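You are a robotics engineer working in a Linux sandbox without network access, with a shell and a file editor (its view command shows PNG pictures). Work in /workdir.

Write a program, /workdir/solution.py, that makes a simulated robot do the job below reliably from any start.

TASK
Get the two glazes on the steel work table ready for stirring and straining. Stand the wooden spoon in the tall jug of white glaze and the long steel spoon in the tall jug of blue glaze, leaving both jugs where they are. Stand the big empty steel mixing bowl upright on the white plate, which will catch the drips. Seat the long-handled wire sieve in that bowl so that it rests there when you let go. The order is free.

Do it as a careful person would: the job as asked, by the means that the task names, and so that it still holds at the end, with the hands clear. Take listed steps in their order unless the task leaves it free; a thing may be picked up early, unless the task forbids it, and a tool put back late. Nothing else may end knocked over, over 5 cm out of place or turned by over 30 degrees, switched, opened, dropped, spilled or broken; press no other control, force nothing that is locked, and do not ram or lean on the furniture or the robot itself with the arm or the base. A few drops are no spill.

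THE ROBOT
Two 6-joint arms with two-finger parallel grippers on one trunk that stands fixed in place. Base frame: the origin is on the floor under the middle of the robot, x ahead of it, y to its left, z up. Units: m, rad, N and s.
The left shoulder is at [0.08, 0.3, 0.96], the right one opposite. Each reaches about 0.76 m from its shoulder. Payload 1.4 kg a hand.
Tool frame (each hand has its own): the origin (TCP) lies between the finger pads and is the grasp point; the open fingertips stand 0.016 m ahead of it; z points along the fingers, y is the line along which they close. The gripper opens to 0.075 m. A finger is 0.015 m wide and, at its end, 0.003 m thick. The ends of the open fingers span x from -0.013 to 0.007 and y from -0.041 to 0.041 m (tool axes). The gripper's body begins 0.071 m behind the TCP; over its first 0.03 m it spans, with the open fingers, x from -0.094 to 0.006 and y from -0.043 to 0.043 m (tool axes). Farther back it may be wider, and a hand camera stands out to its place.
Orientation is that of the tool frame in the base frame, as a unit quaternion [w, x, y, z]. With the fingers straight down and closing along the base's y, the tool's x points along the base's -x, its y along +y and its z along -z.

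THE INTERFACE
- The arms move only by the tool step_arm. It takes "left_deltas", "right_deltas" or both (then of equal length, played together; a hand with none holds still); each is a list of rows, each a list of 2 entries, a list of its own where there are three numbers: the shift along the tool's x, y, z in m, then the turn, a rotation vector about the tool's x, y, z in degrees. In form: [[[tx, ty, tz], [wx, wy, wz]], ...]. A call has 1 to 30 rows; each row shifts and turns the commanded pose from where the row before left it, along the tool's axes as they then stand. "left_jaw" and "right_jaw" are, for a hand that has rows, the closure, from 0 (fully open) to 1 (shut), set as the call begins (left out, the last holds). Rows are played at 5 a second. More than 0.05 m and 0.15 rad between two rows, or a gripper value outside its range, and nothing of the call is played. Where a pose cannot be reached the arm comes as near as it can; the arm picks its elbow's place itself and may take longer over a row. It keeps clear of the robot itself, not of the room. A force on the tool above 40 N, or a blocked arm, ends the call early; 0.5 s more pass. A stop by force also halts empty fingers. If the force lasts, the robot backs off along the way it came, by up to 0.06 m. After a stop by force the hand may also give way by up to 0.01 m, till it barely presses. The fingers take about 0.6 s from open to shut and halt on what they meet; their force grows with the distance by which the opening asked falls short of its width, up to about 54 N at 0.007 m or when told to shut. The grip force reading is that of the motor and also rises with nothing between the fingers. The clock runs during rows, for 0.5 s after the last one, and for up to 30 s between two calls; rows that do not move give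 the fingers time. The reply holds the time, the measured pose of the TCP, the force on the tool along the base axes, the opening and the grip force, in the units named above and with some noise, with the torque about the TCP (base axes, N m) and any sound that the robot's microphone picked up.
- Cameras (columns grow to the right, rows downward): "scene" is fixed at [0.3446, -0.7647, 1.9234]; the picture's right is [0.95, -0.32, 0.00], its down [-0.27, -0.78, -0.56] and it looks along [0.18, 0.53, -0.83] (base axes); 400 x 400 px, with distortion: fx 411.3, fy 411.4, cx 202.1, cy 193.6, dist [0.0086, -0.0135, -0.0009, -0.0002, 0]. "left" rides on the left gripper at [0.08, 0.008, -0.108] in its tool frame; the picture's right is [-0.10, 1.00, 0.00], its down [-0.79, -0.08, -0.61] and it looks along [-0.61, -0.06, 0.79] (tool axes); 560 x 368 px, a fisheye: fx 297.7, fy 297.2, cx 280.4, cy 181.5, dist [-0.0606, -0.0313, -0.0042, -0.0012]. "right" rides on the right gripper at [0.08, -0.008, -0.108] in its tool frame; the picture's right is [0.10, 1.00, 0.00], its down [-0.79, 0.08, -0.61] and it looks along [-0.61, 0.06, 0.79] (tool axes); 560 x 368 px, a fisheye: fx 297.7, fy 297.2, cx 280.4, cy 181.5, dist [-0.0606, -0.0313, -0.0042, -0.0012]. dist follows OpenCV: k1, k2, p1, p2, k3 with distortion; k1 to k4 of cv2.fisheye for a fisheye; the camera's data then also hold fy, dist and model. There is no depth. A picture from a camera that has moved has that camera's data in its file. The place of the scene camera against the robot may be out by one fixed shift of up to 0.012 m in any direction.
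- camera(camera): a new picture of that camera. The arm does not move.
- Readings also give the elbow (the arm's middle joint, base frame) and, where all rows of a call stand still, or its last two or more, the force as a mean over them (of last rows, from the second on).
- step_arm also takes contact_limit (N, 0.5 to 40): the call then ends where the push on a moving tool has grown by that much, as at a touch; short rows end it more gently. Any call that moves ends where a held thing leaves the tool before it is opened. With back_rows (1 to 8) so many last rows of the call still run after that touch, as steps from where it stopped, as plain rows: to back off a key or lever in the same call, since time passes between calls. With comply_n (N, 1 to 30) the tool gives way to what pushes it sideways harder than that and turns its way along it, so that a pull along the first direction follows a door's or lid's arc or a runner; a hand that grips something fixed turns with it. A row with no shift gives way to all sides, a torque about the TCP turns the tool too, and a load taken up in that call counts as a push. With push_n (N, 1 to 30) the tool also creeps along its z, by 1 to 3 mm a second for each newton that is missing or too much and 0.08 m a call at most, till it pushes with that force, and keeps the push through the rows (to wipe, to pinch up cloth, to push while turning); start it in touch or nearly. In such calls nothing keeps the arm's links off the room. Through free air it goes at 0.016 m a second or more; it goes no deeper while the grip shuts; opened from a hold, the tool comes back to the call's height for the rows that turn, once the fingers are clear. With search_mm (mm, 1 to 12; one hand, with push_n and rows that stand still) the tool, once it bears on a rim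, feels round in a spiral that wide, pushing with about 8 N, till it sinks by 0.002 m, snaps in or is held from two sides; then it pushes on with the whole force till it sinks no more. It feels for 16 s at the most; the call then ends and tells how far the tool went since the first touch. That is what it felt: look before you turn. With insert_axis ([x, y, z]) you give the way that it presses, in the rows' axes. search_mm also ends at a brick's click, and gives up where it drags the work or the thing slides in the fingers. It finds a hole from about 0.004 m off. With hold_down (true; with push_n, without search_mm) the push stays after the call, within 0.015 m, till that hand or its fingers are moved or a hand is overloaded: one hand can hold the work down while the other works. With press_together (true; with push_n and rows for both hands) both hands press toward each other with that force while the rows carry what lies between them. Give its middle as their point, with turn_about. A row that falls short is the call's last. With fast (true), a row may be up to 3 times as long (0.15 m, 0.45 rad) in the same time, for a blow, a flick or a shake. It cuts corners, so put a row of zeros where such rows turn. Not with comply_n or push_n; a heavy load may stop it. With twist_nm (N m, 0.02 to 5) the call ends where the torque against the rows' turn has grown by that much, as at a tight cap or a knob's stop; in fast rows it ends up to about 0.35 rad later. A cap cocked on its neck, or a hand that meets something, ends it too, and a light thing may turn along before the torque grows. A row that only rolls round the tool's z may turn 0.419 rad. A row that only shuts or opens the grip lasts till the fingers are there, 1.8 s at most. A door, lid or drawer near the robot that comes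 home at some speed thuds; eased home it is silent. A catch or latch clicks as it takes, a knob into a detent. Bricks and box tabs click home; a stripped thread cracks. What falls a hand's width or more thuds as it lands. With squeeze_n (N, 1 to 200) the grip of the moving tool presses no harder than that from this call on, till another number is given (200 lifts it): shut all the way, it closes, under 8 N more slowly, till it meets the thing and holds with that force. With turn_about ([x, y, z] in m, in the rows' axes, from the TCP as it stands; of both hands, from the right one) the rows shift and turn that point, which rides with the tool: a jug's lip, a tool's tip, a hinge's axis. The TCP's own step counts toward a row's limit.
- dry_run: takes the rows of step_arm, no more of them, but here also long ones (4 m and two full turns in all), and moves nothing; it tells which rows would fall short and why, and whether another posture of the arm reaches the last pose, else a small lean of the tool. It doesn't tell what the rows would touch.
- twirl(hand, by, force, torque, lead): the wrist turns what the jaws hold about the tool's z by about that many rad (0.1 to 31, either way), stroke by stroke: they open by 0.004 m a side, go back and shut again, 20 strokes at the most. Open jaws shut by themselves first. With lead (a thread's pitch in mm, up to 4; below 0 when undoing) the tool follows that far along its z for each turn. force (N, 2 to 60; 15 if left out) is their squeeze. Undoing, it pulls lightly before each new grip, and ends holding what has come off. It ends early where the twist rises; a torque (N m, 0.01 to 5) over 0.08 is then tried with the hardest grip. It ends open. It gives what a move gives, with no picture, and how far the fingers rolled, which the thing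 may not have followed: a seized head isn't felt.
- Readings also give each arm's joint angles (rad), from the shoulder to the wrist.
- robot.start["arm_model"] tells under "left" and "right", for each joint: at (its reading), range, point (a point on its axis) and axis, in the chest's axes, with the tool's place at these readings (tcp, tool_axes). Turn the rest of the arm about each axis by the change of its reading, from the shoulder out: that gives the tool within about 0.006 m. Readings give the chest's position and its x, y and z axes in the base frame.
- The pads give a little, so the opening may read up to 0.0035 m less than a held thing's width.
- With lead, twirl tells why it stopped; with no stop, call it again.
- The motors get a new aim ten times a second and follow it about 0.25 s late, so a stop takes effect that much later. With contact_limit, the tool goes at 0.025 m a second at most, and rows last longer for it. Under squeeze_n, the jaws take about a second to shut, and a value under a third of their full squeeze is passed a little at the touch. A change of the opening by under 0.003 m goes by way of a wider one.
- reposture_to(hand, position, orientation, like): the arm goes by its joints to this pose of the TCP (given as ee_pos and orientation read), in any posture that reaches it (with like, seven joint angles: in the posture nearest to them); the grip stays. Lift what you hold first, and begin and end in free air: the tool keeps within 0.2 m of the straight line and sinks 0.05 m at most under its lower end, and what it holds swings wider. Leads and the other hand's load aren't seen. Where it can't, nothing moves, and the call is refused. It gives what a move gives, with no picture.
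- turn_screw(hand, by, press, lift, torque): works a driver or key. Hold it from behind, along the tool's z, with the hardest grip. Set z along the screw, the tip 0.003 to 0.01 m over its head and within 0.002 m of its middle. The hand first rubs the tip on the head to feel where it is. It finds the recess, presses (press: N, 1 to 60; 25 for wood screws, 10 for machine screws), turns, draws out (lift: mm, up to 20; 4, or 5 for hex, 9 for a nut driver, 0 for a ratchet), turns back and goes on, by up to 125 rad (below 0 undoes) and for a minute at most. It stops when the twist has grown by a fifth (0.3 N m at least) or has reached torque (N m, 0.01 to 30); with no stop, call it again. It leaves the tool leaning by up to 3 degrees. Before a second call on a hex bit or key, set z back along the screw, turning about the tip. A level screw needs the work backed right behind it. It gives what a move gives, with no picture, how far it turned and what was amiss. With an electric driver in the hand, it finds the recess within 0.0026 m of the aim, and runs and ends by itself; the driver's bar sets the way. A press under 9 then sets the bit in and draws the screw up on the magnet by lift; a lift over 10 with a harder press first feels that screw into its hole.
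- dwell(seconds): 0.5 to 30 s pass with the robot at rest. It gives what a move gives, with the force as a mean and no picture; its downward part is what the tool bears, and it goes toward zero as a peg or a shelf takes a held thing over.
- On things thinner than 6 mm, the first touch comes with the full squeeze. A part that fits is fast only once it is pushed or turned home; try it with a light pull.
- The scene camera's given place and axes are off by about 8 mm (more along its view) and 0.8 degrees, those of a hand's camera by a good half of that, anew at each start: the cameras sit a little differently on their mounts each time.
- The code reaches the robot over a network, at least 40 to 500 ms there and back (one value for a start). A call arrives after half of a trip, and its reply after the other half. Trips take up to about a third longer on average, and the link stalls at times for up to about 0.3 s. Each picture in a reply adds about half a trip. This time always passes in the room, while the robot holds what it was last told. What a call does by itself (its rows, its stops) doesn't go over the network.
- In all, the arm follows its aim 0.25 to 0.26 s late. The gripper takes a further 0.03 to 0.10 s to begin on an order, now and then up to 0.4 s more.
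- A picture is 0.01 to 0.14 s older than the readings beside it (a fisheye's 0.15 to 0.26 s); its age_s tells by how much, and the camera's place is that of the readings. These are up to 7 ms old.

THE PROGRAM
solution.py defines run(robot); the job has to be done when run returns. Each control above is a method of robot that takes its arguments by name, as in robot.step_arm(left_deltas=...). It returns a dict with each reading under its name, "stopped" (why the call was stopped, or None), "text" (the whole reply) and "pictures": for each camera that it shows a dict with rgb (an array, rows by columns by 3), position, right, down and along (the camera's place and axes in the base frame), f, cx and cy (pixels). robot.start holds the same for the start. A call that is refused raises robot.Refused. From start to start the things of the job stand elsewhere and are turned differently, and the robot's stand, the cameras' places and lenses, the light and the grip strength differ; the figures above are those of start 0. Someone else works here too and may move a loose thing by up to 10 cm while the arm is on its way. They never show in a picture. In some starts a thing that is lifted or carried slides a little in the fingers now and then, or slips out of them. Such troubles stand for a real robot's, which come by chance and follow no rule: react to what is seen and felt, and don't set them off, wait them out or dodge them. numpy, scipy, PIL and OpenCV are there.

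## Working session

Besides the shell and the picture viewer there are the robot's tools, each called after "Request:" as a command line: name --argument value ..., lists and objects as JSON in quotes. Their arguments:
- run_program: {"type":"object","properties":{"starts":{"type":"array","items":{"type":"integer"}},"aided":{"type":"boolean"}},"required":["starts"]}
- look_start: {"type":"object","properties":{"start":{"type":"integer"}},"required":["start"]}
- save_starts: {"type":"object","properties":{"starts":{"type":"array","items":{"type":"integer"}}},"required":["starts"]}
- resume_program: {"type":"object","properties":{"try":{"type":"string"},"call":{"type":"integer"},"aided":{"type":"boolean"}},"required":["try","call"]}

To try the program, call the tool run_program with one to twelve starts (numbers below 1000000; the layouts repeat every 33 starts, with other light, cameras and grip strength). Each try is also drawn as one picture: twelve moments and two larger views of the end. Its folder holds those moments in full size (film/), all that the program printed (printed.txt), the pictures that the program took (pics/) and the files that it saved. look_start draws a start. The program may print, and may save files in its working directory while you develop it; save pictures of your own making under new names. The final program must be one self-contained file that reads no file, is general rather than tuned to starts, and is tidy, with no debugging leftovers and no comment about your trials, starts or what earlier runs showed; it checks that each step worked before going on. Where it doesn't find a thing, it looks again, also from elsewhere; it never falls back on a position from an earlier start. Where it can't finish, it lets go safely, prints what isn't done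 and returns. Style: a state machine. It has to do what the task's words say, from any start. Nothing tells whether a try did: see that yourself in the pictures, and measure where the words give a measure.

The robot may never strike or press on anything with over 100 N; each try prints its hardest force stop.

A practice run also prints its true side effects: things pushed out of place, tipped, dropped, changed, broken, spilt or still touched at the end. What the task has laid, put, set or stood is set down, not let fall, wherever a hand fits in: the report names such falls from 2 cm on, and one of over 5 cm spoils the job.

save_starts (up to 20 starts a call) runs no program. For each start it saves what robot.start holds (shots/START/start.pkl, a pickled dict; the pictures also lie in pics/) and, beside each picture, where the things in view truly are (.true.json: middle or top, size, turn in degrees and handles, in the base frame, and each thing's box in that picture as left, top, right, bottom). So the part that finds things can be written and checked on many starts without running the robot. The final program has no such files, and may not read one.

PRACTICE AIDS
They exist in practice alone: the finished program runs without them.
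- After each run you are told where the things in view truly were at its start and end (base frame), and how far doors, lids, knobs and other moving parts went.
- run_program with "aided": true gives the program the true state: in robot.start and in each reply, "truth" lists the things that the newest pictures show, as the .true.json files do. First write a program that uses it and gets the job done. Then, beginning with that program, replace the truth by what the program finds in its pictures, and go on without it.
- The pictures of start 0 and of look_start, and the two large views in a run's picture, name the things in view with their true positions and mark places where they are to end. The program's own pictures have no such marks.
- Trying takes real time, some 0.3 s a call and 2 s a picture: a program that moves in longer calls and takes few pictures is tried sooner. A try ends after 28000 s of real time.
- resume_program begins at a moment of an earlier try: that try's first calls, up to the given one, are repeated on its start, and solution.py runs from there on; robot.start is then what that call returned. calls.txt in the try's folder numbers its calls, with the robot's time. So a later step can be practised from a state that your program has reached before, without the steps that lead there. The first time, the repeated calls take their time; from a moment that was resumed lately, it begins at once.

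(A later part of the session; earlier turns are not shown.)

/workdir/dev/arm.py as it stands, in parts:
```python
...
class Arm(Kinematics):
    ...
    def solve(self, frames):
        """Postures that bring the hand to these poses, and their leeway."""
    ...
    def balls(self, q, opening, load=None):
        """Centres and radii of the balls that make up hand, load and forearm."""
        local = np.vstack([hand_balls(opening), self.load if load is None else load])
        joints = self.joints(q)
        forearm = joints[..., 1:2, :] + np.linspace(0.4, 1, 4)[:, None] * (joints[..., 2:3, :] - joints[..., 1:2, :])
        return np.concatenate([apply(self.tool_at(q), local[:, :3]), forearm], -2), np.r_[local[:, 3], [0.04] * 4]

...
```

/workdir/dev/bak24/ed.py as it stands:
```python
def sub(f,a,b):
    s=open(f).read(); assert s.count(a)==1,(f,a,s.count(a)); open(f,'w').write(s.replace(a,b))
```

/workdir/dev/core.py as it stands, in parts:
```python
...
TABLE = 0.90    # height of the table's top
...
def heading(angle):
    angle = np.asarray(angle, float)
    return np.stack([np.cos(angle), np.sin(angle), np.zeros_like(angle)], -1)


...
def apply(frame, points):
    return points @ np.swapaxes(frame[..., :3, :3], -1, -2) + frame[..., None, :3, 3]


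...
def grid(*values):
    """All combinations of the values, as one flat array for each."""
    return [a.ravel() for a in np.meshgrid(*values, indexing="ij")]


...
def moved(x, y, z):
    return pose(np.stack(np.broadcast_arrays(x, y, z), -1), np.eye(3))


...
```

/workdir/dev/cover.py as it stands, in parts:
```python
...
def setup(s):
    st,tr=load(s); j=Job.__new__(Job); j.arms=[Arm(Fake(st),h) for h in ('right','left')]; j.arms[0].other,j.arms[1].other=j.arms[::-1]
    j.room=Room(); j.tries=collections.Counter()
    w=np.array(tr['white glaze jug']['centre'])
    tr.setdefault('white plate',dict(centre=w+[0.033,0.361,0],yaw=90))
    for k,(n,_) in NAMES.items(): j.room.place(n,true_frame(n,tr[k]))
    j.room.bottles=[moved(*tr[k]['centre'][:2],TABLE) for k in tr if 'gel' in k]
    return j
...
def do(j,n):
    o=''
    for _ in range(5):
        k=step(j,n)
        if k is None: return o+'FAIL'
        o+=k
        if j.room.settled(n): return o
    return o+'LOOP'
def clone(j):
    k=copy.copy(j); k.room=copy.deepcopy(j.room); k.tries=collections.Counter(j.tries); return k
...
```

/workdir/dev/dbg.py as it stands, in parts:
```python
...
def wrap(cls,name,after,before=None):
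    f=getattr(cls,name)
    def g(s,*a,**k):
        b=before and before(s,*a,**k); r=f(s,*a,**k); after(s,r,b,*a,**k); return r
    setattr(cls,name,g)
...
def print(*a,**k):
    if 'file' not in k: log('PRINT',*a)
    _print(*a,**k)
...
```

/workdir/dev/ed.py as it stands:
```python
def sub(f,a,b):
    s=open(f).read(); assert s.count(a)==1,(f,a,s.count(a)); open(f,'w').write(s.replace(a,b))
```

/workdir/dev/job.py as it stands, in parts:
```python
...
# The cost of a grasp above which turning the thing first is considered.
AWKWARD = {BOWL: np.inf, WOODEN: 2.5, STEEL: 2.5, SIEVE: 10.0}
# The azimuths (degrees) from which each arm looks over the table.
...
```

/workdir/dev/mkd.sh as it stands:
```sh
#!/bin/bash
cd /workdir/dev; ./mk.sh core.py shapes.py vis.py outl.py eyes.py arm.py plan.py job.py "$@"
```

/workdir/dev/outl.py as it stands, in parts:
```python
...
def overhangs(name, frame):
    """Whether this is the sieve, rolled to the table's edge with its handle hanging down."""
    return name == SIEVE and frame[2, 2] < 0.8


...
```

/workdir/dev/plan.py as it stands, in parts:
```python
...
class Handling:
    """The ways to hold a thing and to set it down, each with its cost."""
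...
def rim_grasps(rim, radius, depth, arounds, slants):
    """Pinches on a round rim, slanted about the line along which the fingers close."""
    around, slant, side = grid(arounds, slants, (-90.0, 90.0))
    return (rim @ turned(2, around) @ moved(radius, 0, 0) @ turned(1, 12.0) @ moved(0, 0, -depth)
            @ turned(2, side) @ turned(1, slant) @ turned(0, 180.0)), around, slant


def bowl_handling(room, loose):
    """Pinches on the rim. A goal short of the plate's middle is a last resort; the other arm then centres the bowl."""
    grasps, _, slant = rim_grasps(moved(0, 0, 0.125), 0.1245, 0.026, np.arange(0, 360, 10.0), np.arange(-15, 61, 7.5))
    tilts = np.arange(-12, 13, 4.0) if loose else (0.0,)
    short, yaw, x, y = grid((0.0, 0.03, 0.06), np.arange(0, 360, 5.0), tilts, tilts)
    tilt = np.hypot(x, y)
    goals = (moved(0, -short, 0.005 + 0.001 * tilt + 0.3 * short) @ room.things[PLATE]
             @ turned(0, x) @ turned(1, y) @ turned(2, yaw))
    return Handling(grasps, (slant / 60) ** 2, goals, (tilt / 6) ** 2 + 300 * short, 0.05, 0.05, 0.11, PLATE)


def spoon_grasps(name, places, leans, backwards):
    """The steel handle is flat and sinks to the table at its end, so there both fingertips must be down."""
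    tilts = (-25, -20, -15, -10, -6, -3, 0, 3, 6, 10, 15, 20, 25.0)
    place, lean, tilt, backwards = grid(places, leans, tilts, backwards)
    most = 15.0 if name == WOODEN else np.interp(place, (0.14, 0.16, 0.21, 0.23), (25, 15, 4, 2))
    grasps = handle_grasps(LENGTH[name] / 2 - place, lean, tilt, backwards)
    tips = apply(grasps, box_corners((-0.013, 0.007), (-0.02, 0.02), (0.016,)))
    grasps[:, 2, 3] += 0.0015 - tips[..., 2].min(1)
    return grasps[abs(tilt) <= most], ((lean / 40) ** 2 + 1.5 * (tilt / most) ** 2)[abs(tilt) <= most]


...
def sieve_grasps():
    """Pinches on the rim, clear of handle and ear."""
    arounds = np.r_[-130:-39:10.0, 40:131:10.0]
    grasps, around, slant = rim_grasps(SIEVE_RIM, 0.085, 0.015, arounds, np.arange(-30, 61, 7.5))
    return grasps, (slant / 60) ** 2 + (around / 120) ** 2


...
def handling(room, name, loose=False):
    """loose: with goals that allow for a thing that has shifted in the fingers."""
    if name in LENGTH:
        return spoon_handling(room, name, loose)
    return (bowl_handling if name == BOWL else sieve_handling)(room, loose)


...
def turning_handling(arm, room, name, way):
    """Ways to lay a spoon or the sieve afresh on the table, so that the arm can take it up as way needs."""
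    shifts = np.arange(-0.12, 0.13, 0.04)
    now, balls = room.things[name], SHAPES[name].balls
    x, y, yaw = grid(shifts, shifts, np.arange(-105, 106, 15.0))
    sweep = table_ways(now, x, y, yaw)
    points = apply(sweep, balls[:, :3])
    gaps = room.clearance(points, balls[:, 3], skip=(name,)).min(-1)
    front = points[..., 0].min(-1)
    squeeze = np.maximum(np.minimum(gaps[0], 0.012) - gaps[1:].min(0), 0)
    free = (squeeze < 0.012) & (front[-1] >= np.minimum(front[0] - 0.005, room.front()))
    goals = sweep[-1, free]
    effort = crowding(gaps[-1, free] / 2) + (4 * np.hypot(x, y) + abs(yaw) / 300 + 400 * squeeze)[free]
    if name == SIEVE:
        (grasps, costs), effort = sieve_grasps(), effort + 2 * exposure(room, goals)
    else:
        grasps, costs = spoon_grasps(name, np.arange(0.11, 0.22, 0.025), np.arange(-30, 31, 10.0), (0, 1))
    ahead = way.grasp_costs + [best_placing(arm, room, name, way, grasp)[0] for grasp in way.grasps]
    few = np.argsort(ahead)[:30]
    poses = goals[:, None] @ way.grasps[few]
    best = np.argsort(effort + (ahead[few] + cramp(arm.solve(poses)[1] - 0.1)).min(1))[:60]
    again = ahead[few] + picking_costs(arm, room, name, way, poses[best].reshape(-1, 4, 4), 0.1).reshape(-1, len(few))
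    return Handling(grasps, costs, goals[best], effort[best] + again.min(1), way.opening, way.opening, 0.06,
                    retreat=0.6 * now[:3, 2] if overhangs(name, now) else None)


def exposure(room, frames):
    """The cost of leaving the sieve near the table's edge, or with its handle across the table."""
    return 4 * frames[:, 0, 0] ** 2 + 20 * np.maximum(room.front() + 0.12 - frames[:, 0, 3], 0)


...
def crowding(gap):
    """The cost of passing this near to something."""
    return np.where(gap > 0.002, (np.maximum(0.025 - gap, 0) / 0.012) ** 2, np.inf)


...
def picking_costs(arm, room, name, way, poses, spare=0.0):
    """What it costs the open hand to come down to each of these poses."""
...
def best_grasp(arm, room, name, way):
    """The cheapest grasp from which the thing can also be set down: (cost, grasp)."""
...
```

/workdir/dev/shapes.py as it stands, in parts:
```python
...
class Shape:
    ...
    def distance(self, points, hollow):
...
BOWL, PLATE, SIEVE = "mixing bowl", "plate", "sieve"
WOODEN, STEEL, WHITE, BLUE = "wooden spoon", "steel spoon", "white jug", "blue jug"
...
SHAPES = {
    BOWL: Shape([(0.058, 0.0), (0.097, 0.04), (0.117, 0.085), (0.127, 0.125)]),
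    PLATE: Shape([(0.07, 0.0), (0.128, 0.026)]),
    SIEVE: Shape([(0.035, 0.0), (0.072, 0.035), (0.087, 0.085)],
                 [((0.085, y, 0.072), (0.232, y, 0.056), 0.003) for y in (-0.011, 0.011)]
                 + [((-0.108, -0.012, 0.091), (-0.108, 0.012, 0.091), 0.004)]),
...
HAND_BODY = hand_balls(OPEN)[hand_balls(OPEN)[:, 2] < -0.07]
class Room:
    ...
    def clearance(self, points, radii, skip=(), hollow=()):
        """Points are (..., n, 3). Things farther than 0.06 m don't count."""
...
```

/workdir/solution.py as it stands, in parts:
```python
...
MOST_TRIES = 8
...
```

```bash
cd /workdir/dev; export OMP_NUM_THREADS=1; cat only_sieve.py; grep -n "def overhangs" -A4 *.py | grep -v "^[a-z0-9_]*[0-9]\.py" | head; cat > e6.py <<'EOF'
from ed import sub
sub('plan.py','''    tilts = (-25, -20, -15, -10, -6, -3, 0, 3, 6, 10, 15, 20, 25.0)
    place, lean, tilt, backwards = grid(places, leans, tilts, backwards)
    most = 15.0 if name == WOODEN else np.interp(place, (0.14, 0.16, 0.21, 0.23), (25, 15, 4, 2))
''','''    place, lean, tilt, backwards = grid(places, leans, np.r_[-35:-9:5, -6:7:3, 10:36:5], backwards)
    most = 15.0 if name == WOODEN else np.interp(place, (0.14, 0.16, 0.21, 0.23), (25, 15, 4, 2))
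    fit = abs(tilt) <= np.where(most < 25, most, 35)
''')
sub('plan.py','''    return grasps[abs(tilt) <= most], ((lean / 40) ** 2 + 1.5 * (tilt / most) ** 2)[abs(tilt) <= most]
''','''    strain = np.maximum(abs(tilt) - most, 0) / 2 + np.maximum(abs(lean) - 30, 0) / 10
    return grasps[fit], ((lean / 40) ** 2 + 1.5 * (tilt / most) ** 2 + strain)[fit]
''')
sub('plan.py','''    """Ways to lay a spoon or the sieve afresh on the table, so that the arm can take it up as way needs."""''',
'''    """Ways to lay a thing afresh on the table so that the arm can take it up as way needs, or else just nearer."""''')
sub('plan.py','''    if name == SIEVE:
        (grasps, costs), effort = sieve_grasps(), effort + 2 * exposure(room, goals)
    else:
        grasps, costs = spoon_grasps(name, np.arange(0.11, 0.22, 0.025), np.arange(-30, 31, 10.0), (0, 1))
''','''    if name == SIEVE:
        (grasps, costs), effort = sieve_grasps(), effort + 2 * exposure(room, goals)
    elif name == BOWL:
        grasps, costs = way.grasps, way.grasp_costs
    else:
        grasps, costs = spoon_grasps(name, np.arange(0.11, 0.24, 0.025), np.arange(-50, 51, 10.0), (0, 1))
''')
sub('plan.py','''    return Handling(grasps, costs, goals[best], effort[best] + again.min(1), way.opening, way.opening, 0.06,
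                    retreat=0.6 * now[:3, 2] if overhangs(name, now) else None)
''','''    gain = np.linalg.norm(now[:3, 3] - arm.base) - np.linalg.norm(goals[:, :3, 3] - arm.base, axis=1)
    halfway = effort + np.where(gain > 0.03, 45 - 50 * gain, np.inf)
    nearer = np.argsort(halfway)[:20]
    return Handling(grasps, costs, goals[np.r_[best, nearer]], np.r_[effort[best] + again.min(1), halfway[nearer]],
                    way.opening, way.opening, 0.06, retreat=0.6 * now[:3, 2] if overhangs(name, now) else None)
''')
sub('job.py','AWKWARD = {BOWL: np.inf,','AWKWARD = {BOWL: 100.0,')
EOF
python3 e6.py; (python3 cover.py s 27 32 > /tmp/c1.txt 2>&1 &); time python3 cover.py s 1 5; cat /tmp/c1.txt
```

```text
# development: leave the spoons alone
def _skip(s,r,b,*a): s.tries[WOODEN]=s.tries[STEEL]=MOST_TRIES
wrap(Job,'__init__',_skip)
outl.py:158:def overhangs(name, frame):
outl.py-159-    """Whether this is the sieve, rolled to the table's edge with its handle hanging down."""
outl.py-160-    return name == SIEVE and frame[2, 2] < 0.8
outl.py-161-
outl.py-162-
1 steel spoon 6@0:TrDr 6@45:TrDr 6@180:Dr 6@270:TrDr 6@315:TrDr 10@0:TrDr 10@45:TrDr 10@270:TrTrDr 10@315:TrDr
1 turned to [ 0.57 -0.36] 60 steel spoon 6@0:TrDr 6@45:Dr 6@90:Dr 6@180:Dr 6@225:Dr 6@270:TrDr 6@315:TrDr 10@0:TrDr 10@45:TrDr 10@225:Dr 10@270:TrDr 10@315:TrDr
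5 steel spoon 6@0:TrDr 6@45:TrDr 6@180:Dr 6@270:TrDr 6@315:TrDr 10@0:TrDr 10@45:TrDr 10@270:TrTrDr 10@315:TrDr
5 turned to [ 0.61 -0.41] 45 steel spoon 6@0:TrDr 6@45:Dr 6@90:Dr 6@135:Dr 6@180:Dr 6@225:Dr 6@270:TrDr 6@315:TrDr 10@0:TrDr 10@45:TrDr 10@90:TrDr 10@180:Dr 10@225:Dr 10@270:TrDr 10@315:TrDr
27 steel spoon 6@0:TrDr 6@45:TrTrDr 6@90:TrTrDr 6@135:TrDr 6@180:TrDr 6@225:TrDr 6@270:TrDr 6@315:TrDr 10@0:FAIL 10@45:FAIL 10@90:FAIL 10@180:TrDr 10@225:TrDr 10@270:TrDr 10@315:TrDr
27 turned to [ 0.55 -0.44] 42 steel spoon 6@0:Dr 6@45:Dr 6@90:Dr 6@135:Dr 6@180:Dr 6@225:Dr 6@270:Dr 6@315:Dr 10@0:TrDr 10@45:Dr 10@90:Dr 10@135:Dr 10@180:Dr 10@225:Dr 10@270:TrDr 10@315:TrDr
real	0m46.532s
user	0m45.527s
sys	0m0.360s
```

```bash
cd /workdir/dev; export OMP_NUM_THREADS=1; cat > cv2_.py <<'EOF'
from cover import *
for s,ds in ((27,((0.06,0),(0.08,0),(0.1,0),(0.1,45),(0.1,90),(0.06,90))),):
    j=setup(s)
    for n in (BOWL,WOODEN): do(j,n)
    n=STEEL
    for d,a in ds:
        k=clone(j); F=moved(*(d*heading(np.radians(a))))@j.room.things[n]; k.room.place(n,F); room=k.room; arm=k.arms[0]
        way=handling(room,n); t=turning_handling(arm,room,n,way)
        q,lee=arm.solve(F@t.grasps); pc=picking_costs(arm,room,n,t,F@t.grasps)
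        own = SHAPES[n].distance(apply(t.grasps, HAND_BODY[:, :3]).reshape(-1, 3), True)
        oc=crowding((own.reshape(-1, len(HAND_BODY)) - HAND_BODY[:, 3]).min(1) + 0.005)
        c,g=best_grasp(arm,room,n,t)
        print(' ',d,a,F[:2,3],'grasps',len(lee),'reach',(lee>0.045).sum(),'pick',np.isfinite(pc).sum(),np.isfinite(pc+oc).sum(),'min %.1f'%(pc+oc+t.grasp_costs).min(),'goals',len(t.goals),'finite',np.isfinite(t.goal_costs).sum(),'best %.1f'%c, None if g is None else (g[:3,3]*100,g[:3,2],g[:3,0]))
        ok=lee>0.045
        P,R=arm.balls(q[ok],0.036); gaps=room.clearance(P,R,skip=(n,)).min(1); ab=(P[:,:,2]-R-TABLE)[:,R>=0.005].min(1)
        print('    gaps',np.sort(gaps)[::-1][:6]*1000,'above',np.sort(ab)[::-1][:6]*1000)
EOF
time python3 cv2_.py; cat /tmp/c1.txt | tail -2; ls ../runs/044_start1017; ls ../runs/044_start1017/film
```

```text
  0.06 0 [ 0.73 -0.4 ] grasps 1100 reach 25 pick 3 3 min 5.2 goals 80 finite 22 best 7.4 (array([-10.1 ,   0.  ,   1.83]), array([ 0.64,  0.  , -0.77]), array([-0.77,  0.  , -0.64]))
    gaps [ 4.    3.48  2.24 -0.67 -0.82 -2.53] above [25.46 23.19 23.19 22.95 22.95 22.64]
  0.08 0 [ 0.75 -0.4 ] grasps 1100 reach 13 pick 0 0 min inf goals 80 finite 20 best inf None
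    gaps [ 0.4  -4.24 -6.27 -8.25 -9.19 -9.69] above [23.19 23.19 22.95 22.95  5.82  5.82]
  0.1 0 [ 0.77 -0.4 ] grasps 1100 reach 9 pick 0 0 min inf goals 80 finite 20 best inf None
    gaps [ -8.47 -11.33 -11.47 -12.31 -13.61 -15.59] above [23.19  5.82  4.88  4.88  4.88  4.88]
  0.1 45 [ 0.74 -0.33] grasps 1100 reach 20 pick 0 0 min inf goals 80 finite 22 best inf None
    gaps [ -9.73 -17.88 -18.05 -18.23 -27.63 -27.64] above [23.19 23.19 22.95 22.95  6.96  6.96]
  0.1 90 [ 0.67 -0.3 ] grasps 1100 reach 94 pick 0 0 min inf goals 80 finite 34 best inf None
    gaps [-15.11 -17.36 -18.25 -18.52 -18.85 -19.4 ] above [26.83 25.46 25.46 25.46 25.22 25.22]
  0.06 90 [ 0.67 -0.34] grasps 1100 reach 93 pick 3 3 min 12.4 goals 80 finite 35 best 52.0 (array([-0.1 ,  0.  ,  2.67]), array([ 0.64,  0.44, -0.63]), array([-0.77,  0.37, -0.53]))
    gaps [ 6.95  4.65  2.4   0.35 -3.24 -3.56] above [26.83 25.46 25.46 25.46 25.22 25.22]
32 steel spoon 6@0:TrDr 6@45:TrDr 6@90:TrDr 6@135:TrDr 6@180:TrDr 6@225:TrDr 6@270:TrDr 6@315:TrDr 10@0:TrDr 10@45:TrDr 10@90:TrTrDr 10@135:TrDr 10@180:TrDr 10@225:TrDr 10@270:TrDr 10@315:TrDr
32 turned to [ 0.53 -0.24] 77 steel spoon 6@0:Dr 6@45:Dr 6@90:Dr 6@180:Dr 6@225:Dr 6@270:Dr 6@315:Dr 10@0:TrDr 10@45:Dr 10@90:Dr 10@225:Dr 10@270:Dr 10@315:TrDr
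calls.txt
film
film.png
pics
printed.txt
solution.py
00_0s.png
01_51s.png
02_91s.png
03_157s.png
04_216s.png
05_283s.png
06_381s.png
07_453s.png
08_536s.png
09_604s.png
10_647s.png
11_724s.png
real	0m7.402s
user	0m7.226s
sys	0m0.140s
```

View /workdir/runs/044_start1017/film/11_724s.png

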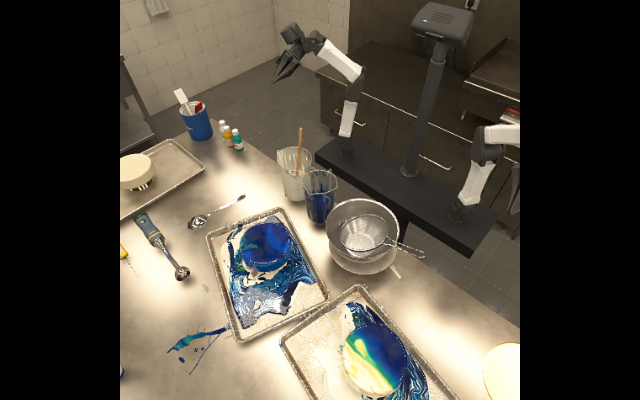

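```bash
cd /workdir/dev; export OMP_NUM_THREADS=1; cat > cv4.py <<'EOF'
from cover import *
for s,ds in ((27,((0.08,0),(0.1,0),(0.1,45),(0.1,90),(0.06,90))),):
    j=setup(s)
    for n in (BOWL,WOODEN): do(j,n)
    n=STEEL
    print(j.room.things[WOODEN].round(2))
    for d,a in ds:
        k=clone(j); F=moved(*(d*heading(np.radians(a))))@j.room.things[n]; k.room.place(n,F); room=k.room; arm=k.arms[0]
        way=handling(room,n); t=turning_handling(arm,room,n,way)
        q,lee=arm.solve(F@t.grasps); ok=lee>0.045
        P,R=arm.balls(q[ok],0.036); ab=(P[:,:,2]-R-TABLE)[:,R>=0.005].min(1)
        r=copy.copy(room); r.CLUTTER=-1
        g1=r.clearance(P,R,skip=(n,)); g2=room.clearance(P,R,skip=tuple(room.things))
        i=np.argsort(-np.minimum(g1.min(1),g2.min(1)))[:3]
        print(d,a,[( 'things %.0f ball %d'%(g1[m].min()*1000,g1[m].argmin()),'clutter %.0f ball %d'%(g2[m].min()*1000,g2[m].argmin())) for m in i],len(R))
EOF
time python3 cv4.py
```

```text
[[ 0.08 -0.42 -0.9   0.43]
 [-0.04 -0.91  0.42 -0.27]
 [-1.    0.   -0.09  1.06]
 [ 0.    0.    0.    1.  ]]
0.08 0 [('things 0 ball 66', 'clutter 34 ball 60'), ('things -4 ball 67', 'clutter 30 ball 60'), ('things -6 ball 66', 'clutter 25 ball 68')] 69
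0.1 0 [('things -8 ball 66', 'clutter 29 ball 68'), ('things -11 ball 66', 'clutter 44 ball 68'), ('things -11 ball 67', 'clutter 24 ball 60')] 69
0.1 45 [('things -10 ball 64', 'clutter 16 ball 59'), ('things -18 ball 65', 'clutter 27 ball 60'), ('things -18 ball 65', 'clutter 16 ball 60')] 69
0.1 90 [('things -15 ball 66', 'clutter 28 ball 68'), ('things -17 ball 64', 'clutter 26 ball 60'), ('things -18 ball 64', 'clutter 28 ball 60')] 69
0.06 90 [('things 7 ball 66', 'clutter 27 ball 68'), ('things 5 ball 67', 'clutter 20 ball 60'), ('things 2 ball 66', 'clutter 30 ball 68')] 69
real	0m6.123s
user	0m5.960s
sys	0m0.160s
```

```bash
cd /workdir/dev; export OMP_NUM_THREADS=1; (python3 cover.py b 1 14 27 > /tmp/c1.txt 2>&1 &); time python3 cover.py b 5 24 0; sleep 5; cat /tmp/c1.txt
```

```text
5 mixing bowl 6@0:Dr 6@45:Dr 6@90:Dr 6@135:Dr 6@180:Dr 6@225:Dr 6@270:Dr 6@315:Dr 10@0:FAIL 10@45:Dr 10@90:Dr 10@225:Dr 10@270:Dr 10@315:FAIL
24 mixing bowl 6@0:Dr 6@45:Dr 6@90:Dr 6@135:Dr 6@180:Dr 6@225:Dr 6@270:Dr 6@315:Dr 10@0:FAIL 10@45:Dr 10@90:Dr 10@225:Dr 10@270:Dr 10@315:Dr
0 mixing bowl 6@0:Dr 6@45:Dr 6@90:Dr 6@135:Dr 6@180:Dr 6@225:Dr 6@270:Dr 6@315:Dr 10@0:Dr 10@45:Dr 10@90:Dr 10@225:Dr 10@270:Dr 10@315:Dr
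1 mixing bowl 6@0:Dr 6@45:Dr 6@90:Dr 6@135:Dr 6@180:Dr 6@225:Dr 6@270:Dr 6@315:Dr 10@0:FAIL 10@45:Dr 10@90:Dr 10@225:Dr 10@270:Dr 10@315:Dr
14 mixing bowl 6@0:Dr 6@45:Dr 6@90:Dr 6@135:Dr 6@180:Dr 6@225:Dr 6@270:Dr 6@315:Dr 10@0:FAIL 10@45:Dr 10@90:Dr 10@225:Dr 10@270:Dr 10@315:Dr
27 mixing bowl 6@0:Dr 6@45:Dr 6@90:Dr 6@135:Dr 6@180:Dr 6@225:Dr 6@270:Dr 6@315:Dr 10@0:Dr 10@135:Dr 10@180:Dr 10@225:Dr 10@270:Dr 10@315:Dr
real	1m2.300s
user	1m1.628s
sys	0m0.168s
```

```bash
cd /workdir/dev; export OMP_NUM_THREADS=1; cat > cv5.py <<'EOF'
from cover import *
for s,ds in ((5,((0.08,0),(0.09,0),(0.1,0),(0.1,315))),(1,((0.09,0),(0.1,0),))):
    j=setup(s)
    n=BOWL
    for d,a in ds:
        k=clone(j); F=moved(*(d*heading(np.radians(a))))@j.room.things[n]; k.room.place(n,F); room=k.room; arm=k.arms[0]
        way=handling(room,n); t=turning_handling(arm,room,n,way)
        q,lee=arm.solve(F@t.grasps); pc=picking_costs(arm,room,n,t,F@t.grasps)
        own = SHAPES[n].distance(apply(t.grasps, HAND_BODY[:, :3]).reshape(-1, 3), True)
        oc=crowding((own.reshape(-1, len(HAND_BODY)) - HAND_BODY[:, 3]).min(1) + 0.005)
        c,g=best_grasp(arm,room,n,t)
        print(' ',d,a,F[:2,3],'grasps',len(lee),'reach',(lee>0.045).sum(),'pick',np.isfinite(pc).sum(),np.isfinite(pc+oc).sum(),'min %.1f'%(pc+oc+t.grasp_costs).min(),'goals',len(t.goals),'finite',np.isfinite(t.goal_costs).sum(),'best %.1f'%c, 'direct %.1f'%best_grasp(arm,room,n,way)[0])
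        for sl in (67.5,75):
            G=rim_grasps(moved(0, 0, 0.125), 0.1245, 0.026, np.arange(0, 360, 10.0), [sl])[0]
            own = SHAPES[n].distance(apply(G, HAND_BODY[:, :3]).reshape(-1, 3), True)
            oc=crowding((own.reshape(-1, len(HAND_BODY)) - HAND_BODY[:, 3]).min(1) + 0.005)
            print('     slant',sl,(arm.solve(F@G)[1]>0.045).sum(),np.isfinite(picking_costs(arm,room,n,t,F@G)).sum(),oc.min())
EOF
time python3 cv5.py
```

```text
  0.08 0 [ 0.78 -0.45] grasps 792 reach 4 pick 4 4 min 2.7 goals 80 finite 80 best 4.1 direct 2.7
     slant 67.5 10 9 2.480855011738252
     slant 75 12 10 inf
  0.09 0 [ 0.79 -0.45] grasps 792 reach 0 pick 0 0 min inf goals 80 finite 80 best inf direct inf
     slant 67.5 7 7 2.480855011738252
     slant 75 11 9 inf
  0.1 0 [ 0.8  -0.45] grasps 792 reach 0 pick 0 0 min inf goals 80 finite 80 best inf direct inf
     slant 67.5 6 6 2.480855011738252
     slant 75 10 9 inf
  0.1 315 [ 0.77 -0.52] grasps 792 reach 0 pick 0 0 min inf goals 80 finite 80 best inf direct inf
     slant 67.5 8 8 2.480855011738252
     slant 75 11 11 inf
  0.09 0 [ 0.79 -0.4 ] grasps 792 reach 3 pick 3 3 min 2.7 goals 80 finite 80 best 4.2 direct 2.9
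     slant 67.5 9 8 2.480855011738252
     slant 75 12 10 inf
  0.1 0 [ 0.8 -0.4] grasps 792 reach 0 pick 0 0 min inf goals 80 finite 80 best inf direct inf
     slant 67.5 7 7 2.480855011738252
     slant 75 11 10 inf
real	0m57.658s
user	0m57.492s
sys	0m0.156s
```

```bash
cd /workdir/dev; export OMP_NUM_THREADS=1; cat > e6.py <<'EOF'
from ed import sub
sub('plan.py','np.arange(0, 360, 10.0), np.arange(-15, 61, 7.5))','np.arange(0, 360, 10.0), np.arange(-15, 68, 7.5))')
sub('plan.py','''    elif name == BOWL:
        grasps, costs = way.grasps, way.grasp_costs
''','')
sub('plan.py','''    """Ways to lay a thing afresh on the table so that the arm can take it up as way needs, or else just nearer."""''',
'''    """Ways to lay a spoon or the sieve afresh so that the arm can take it up as way needs, or else just nearer."""''')
sub('job.py','AWKWARD = {BOWL: 100.0,','AWKWARD = {BOWL: np.inf,')
EOF
python3 e6.py; (python3 cover.py b 1 14 > /tmp/c1.txt 2>&1 &); time python3 cover.py b 5 24; sleep 3; cat /tmp/c1.txt; cat same.py
```

```text
5 mixing bowl 6@0:Dr 6@45:Dr 6@90:Dr 6@135:Dr 6@180:Dr 6@225:Dr 6@270:Dr 6@315:Dr 10@0:Dr 10@45:Dr 10@90:Dr 10@225:Dr 10@270:Dr 10@315:Dr
24 mixing bowl 6@0:Dr 6@45:Dr 6@90:Dr 6@135:Dr 6@180:Dr 6@225:Dr 6@270:Dr 6@315:Dr 10@0:Dr 10@45:Dr 10@90:Dr 10@225:Dr 10@270:Dr 10@315:Dr
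1 mixing bowl 6@0:Dr 6@45:Dr 6@90:Dr 6@135:Dr 6@180:Dr 6@225:Dr 6@270:Dr 6@315:Dr 10@0:Dr 10@45:Dr 10@90:Dr 10@225:Dr 10@270:Dr 10@315:Dr
14 mixing bowl 6@0:Dr 6@45:Dr 6@90:Dr 6@135:Dr 6@180:Dr 6@225:Dr 6@270:Dr 6@315:Dr 10@0:Dr 10@45:Dr 10@90:Dr 10@225:Dr 10@270:Dr 10@315:Dr
import sys,pickle
src=open('dv.py').read()
if sys.argv[1]=='old': src=src.replace("f'/workdir/dev/{f}.py'","f'/workdir/dev/{f}.py' if f=='aid' else f'/workdir/dev/bak22/{f}.py'")
exec(src)
out=[]
st,_=load(0)
for run in ('032_start326','037_start223'):
    rs=records(run); seen=set()
    for r in rs:
        key=(r['kind'],str(r['args'][:1] if r['kind']!='held' else r['args'][1]))
        if key in seen: continue
        seen.add(key); e=eyes_for(r); vs=r['load'](); k=r['kind']; A=r['args']
        if k=='search': res=(e.search(A[0],vs,*A[1:]),e.room.things.get(A[0]))
        elif k=='recheck': res=e.recheck(A[0],vs,*A[1:]); 
        elif k=='held': res=e.held(Hand(A[0]),A[1],A[2],vs)
        elif k=='standing': e.standing(A[0],vs); res=e.room.things[A[0]]
        elif k=='seated': e.seated(vs); res=e.room.things[SIEVE]
        elif k=='bottles': e.search_bottles(vs); res=e.room.bottles
        out.append((run,key,res))
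        if k=='recheck' and A[0] in TARGET:
            room=Room()
            for n,F in r['things'].items(): room.place(n,F)
            arm=e.arms[A[0]==SIEVE]; arm.other=e.arms[A[0]!=SIEVE]
            for x in e.arms: x.posture=lambda x=x:x.parked; x.command=x.forward(x.parked)
            w=handling(room,A[0]); c,g=(np.inf,None) if overhangs(A[0],room.things[A[0]]) else best_grasp(arm,room,A[0],w)
            if g is None: w=turning_handling(arm,room,A[0],w); c,g=best_grasp(arm,room,A[0],w)
            p=route(arm,room,w.hovering(arm,room.things[A[0]]@g,HOVER)); bp=best_placing(arm,room,A[0],handling(room,A[0],True),g)
            out.append((run,('plan',A[0]),(c,g,p,bp[0],bp[1])))
            if A[0]==SIEVE: out.append((run,'sighted',(e.sighted(SIEVE,vs[0],g),low_way(arm,room,g,bp[2]))))
pickle.dump(out,open(f'/tmp/same_{sys.argv[1]}.pkl','wb'))
real	0m3.751s
user	0m3.572s
sys	0m0.128s
```

```bash
cd /workdir/dev; export OMP_NUM_THREADS=1; cat > probe_far.py <<'EOF'
# development: the steepest bowl grasp, and the steel spoon first laid 10 cm farther out
def _skip(s,r,b,*a): s.tries[SIEVE]=MOST_TRIES
wrap(Job,'__init__',_skip)
_bh=bowl_handling
def bowl_handling(room,loose):
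    w=_bh(room,loose); slant=grid(np.arange(0,360,10.0),np.arange(-15,68,7.5),(0,1))[1]; w.grasp_costs=w.grasp_costs+np.where(slant>65,0,30); return w
_th=turning_handling
def turning_handling(arm,room,name,way):
    t=_th(arm,room,name,way)
    if name==STEEL and not G.get('far'):
        G['far']=1; t.goals=np.array([moved(0.1,0,0)@room.things[name]]); t.goal_costs=np.zeros(1)
    return t
EOF
./mkd.sh dbg.py probe_far.py; tail -3 ../solution.py
```

```text
    if name==STEEL and not G.get('far'):
        G['far']=1; t.goals=np.array([moved(0.1,0,0)@room.things[name]]); t.goal_costs=np.zeros(1)
    return t
```

Request:
run_program --starts '[5,34,47]' --aided true

```text
start 5: the program ran to its end; ended at 550 s after 304 calls; force stops 0; side effects: none; picture: runs/045_start5/film.png
truly, at the start (base frame, m): wooden spoon middle [0.51, -0.43, 0.908], turned 90.0 degrees; white glaze jug middle [0.532, -0.201, 1.002], turned -75.0 degrees; serving spoon middle [0.57, -0.45, 0.911], turned 90.0 degrees; blue glaze jug middle [0.542, -0.068, 1.0], turned 16.0 degrees; steel mixing bowl middle [0.7, -0.45, 0.962], turned 90.0 degrees; plate top [0.565, 0.16, 0.905], turned 90.0 degrees; sieve middle [0.572, 0.506, 0.946], turned 178.0 degrees; white plate middle [0.565, 0.16, 0.913], turned 90.0 degrees; teal gel colour middle [0.528, -0.647, 0.956], turned 85.0 degrees; lid middle [0.528, -0.647, 1.008], turned 85.0 degrees; egg yellow gel colour middle [0.54, -0.699, 0.956], turned 100.0 degrees; white gel colour middle [0.528, -0.751, 0.956], turned 115.0 degrees; lid middle [0.54, -0.699, 1.008], turned 100.0 degrees; lid middle [0.528, -0.751, 1.008], turned 115.0 degrees; red rubber spatula middle [0.584, -0.867, 1.02], turned 101.0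 degrees
truly, at the end (base frame, m): wooden spoon middle [0.493, -0.216, 1.049], turned -2.0 degrees; white glaze jug middle [0.532, -0.201, 1.002], turned -75.0 degrees; serving spoon middle [0.592, -0.051, 1.032], turned -158.0 degrees; blue glaze jug middle [0.542, -0.068, 1.0], turned 16.0 degrees; steel mixing bowl middle [0.568, 0.17, 0.967], turned 128.0 degrees; sieve middle [0.572, 0.506, 0.946], turned 178.0 degrees; lid middle [0.528, -0.647, 1.008], turned 85.0 degrees; lid middle [0.54, -0.699, 1.008], turned 100.0 degrees
truly, parts that move: blender key slides from 0 (shut) to 2 (open) mm: -0 at the start, -0 to -0 on the way, -0 at the end
Not done: the sieve is not seen in the mixing bowl.

start 34: the program ran to its end; ended at 690 s after 368 calls; force stops 0; side effects: none; picture: runs/045_start34/film.png
truly, at the start (base frame, m): wooden spoon middle [0.51, -0.38, 0.908], turned 90.0 degrees; white glaze jug middle [0.532, -0.151, 1.002], turned -75.0 degrees; serving spoon middle [0.57, -0.4, 0.911], turned 90.0 degrees; blue glaze jug middle [0.542, -0.018, 1.0], turned 16.0 degrees; steel mixing bowl middle [0.7, -0.4, 0.962], turned 90.0 degrees; plate top [0.565, 0.21, 0.905], turned 90.0 degrees; sieve middle [0.484, 0.547, 0.946], turned 147.0 degrees; teal gel colour middle [0.528, -0.597, 0.956], turned 85.0 degrees; white plate middle [0.565, 0.21, 0.913], turned 90.0 degrees; egg yellow gel colour middle [0.54, -0.649, 0.956], turned 100.0 degrees; lid middle [0.528, -0.597, 1.008], turned 85.0 degrees; white gel colour middle [0.528, -0.701, 0.956], turned 115.0 degrees; lid middle [0.54, -0.649, 1.008], turned 100.0 degrees; lid middle [0.528, -0.701, 1.008], turned 115.0 degrees; large sponge crumb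 middle [0.542, 0.062, 0.904], turned 110.0 degrees; red rubber spatula middle [0.584, -0.817, 1.02], turned 101.0 degrees
truly, at the end (base frame, m): wooden spoon middle [0.494, -0.174, 1.049], turned 10.0 degrees; white glaze jug middle [0.532, -0.151, 1.002], turned -75.0 degrees; serving spoon middle [0.58, 0.003, 1.028], turned -130.0 degrees; blue glaze jug middle [0.542, -0.018, 1.0], turned 16.0 degrees; steel mixing bowl middle [0.561, 0.22, 0.967], turned 149.0 degrees; sieve middle [0.484, 0.547, 0.946], turned 147.0 degrees; lid middle [0.528, -0.597, 1.008], turned 85.0 degrees; lid middle [0.54, -0.649, 1.008], turned 100.0 degrees; lid middle [0.528, -0.701, 1.008], turned 115.0 degrees; teal gel colour middle [0.528, -0.597, 0.956], turned 85.0 degrees
truly, parts that move: blender key slides from 0 (shut) to 2 (open) mm: -0 at the start, -0 to -0 on the way, -0 at the end
AIM: the steel spoon is not where it was
Not done: the sieve is not seen in the mixing bowl.

start 47: the program ran to its end; ended at 660 s after 374 calls; force stops 0; side effects: none; picture: runs/045_start47/film.png
truly, at the start (base frame, m): wooden spoon middle [0.51, -0.38, 0.908], turned 90.0 degrees; white glaze jug middle [0.532, -0.151, 1.002], turned -75.0 degrees; serving spoon middle [0.57, -0.4, 0.911], turned 90.0 degrees; blue glaze jug middle [0.542, -0.018, 1.0], turned 16.0 degrees; steel mixing bowl middle [0.7, -0.4, 0.962], turned 90.0 degrees; plate top [0.565, 0.21, 0.905], turned 90.0 degrees; sieve middle [0.578, 0.468, 0.946], turned -176.0 degrees; teal gel colour middle [0.528, -0.597, 0.956], turned 85.0 degrees; white plate middle [0.565, 0.21, 0.913], turned 90.0 degrees; egg yellow gel colour middle [0.54, -0.649, 0.956],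 turned 100.0 degrees; lid middle [0.528, -0.597, 1.008], turned 85.0 degrees; white gel colour middle [0.528, -0.701, 0.956], turned 115.0 degrees; lid middle [0.54, -0.649, 1.008], turned 100.0 degrees; lid middle [0.528, -0.701, 1.008], turned 115.0 degrees; large sponge crumb middle [0.542, 0.062, 0.904], turned 110.0 degrees; red rubber spatula middle [0.584, -0.817, 1.02], turned 101.0 degrees
truly, at the end (base frame, m): wooden spoon middle [0.494, -0.168, 1.049], turned -3.0 degrees; white glaze jug middle [0.532, -0.151, 1.002], turned -75.0 degrees; serving spoon middle [0.527, -0.034, 1.033], turned 26.0 degrees; blue glaze jug middle [0.542, -0.018, 1.0], turned 16.0 degrees; steel mixing bowl middle [0.568, 0.214, 0.967], turned 122.0 degrees; sieve middle [0.578, 0.468, 0.946], turned -176.0 degrees; lid middle [0.528, -0.597, 1.008], turned 85.0 degrees; lid middle [0.54, -0.649, 1.008], turned 100.0 degrees; lid middle [0.528, -0.701, 1.008], turned 115.0 degrees; teal gel colour middle [0.528, -0.597, 0.956], turned 85.0 degrees
truly, parts that move: blender key slides from 0 (shut) to 2 (open) mm: -0 at the start, -0 to -0 on the way, -0 at the end
AIM: the steel spoon is not where it was
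GRASP: the fingers have not shut on the steel spoon
Not done: the sieve is not seen in the mixing bowl.
```

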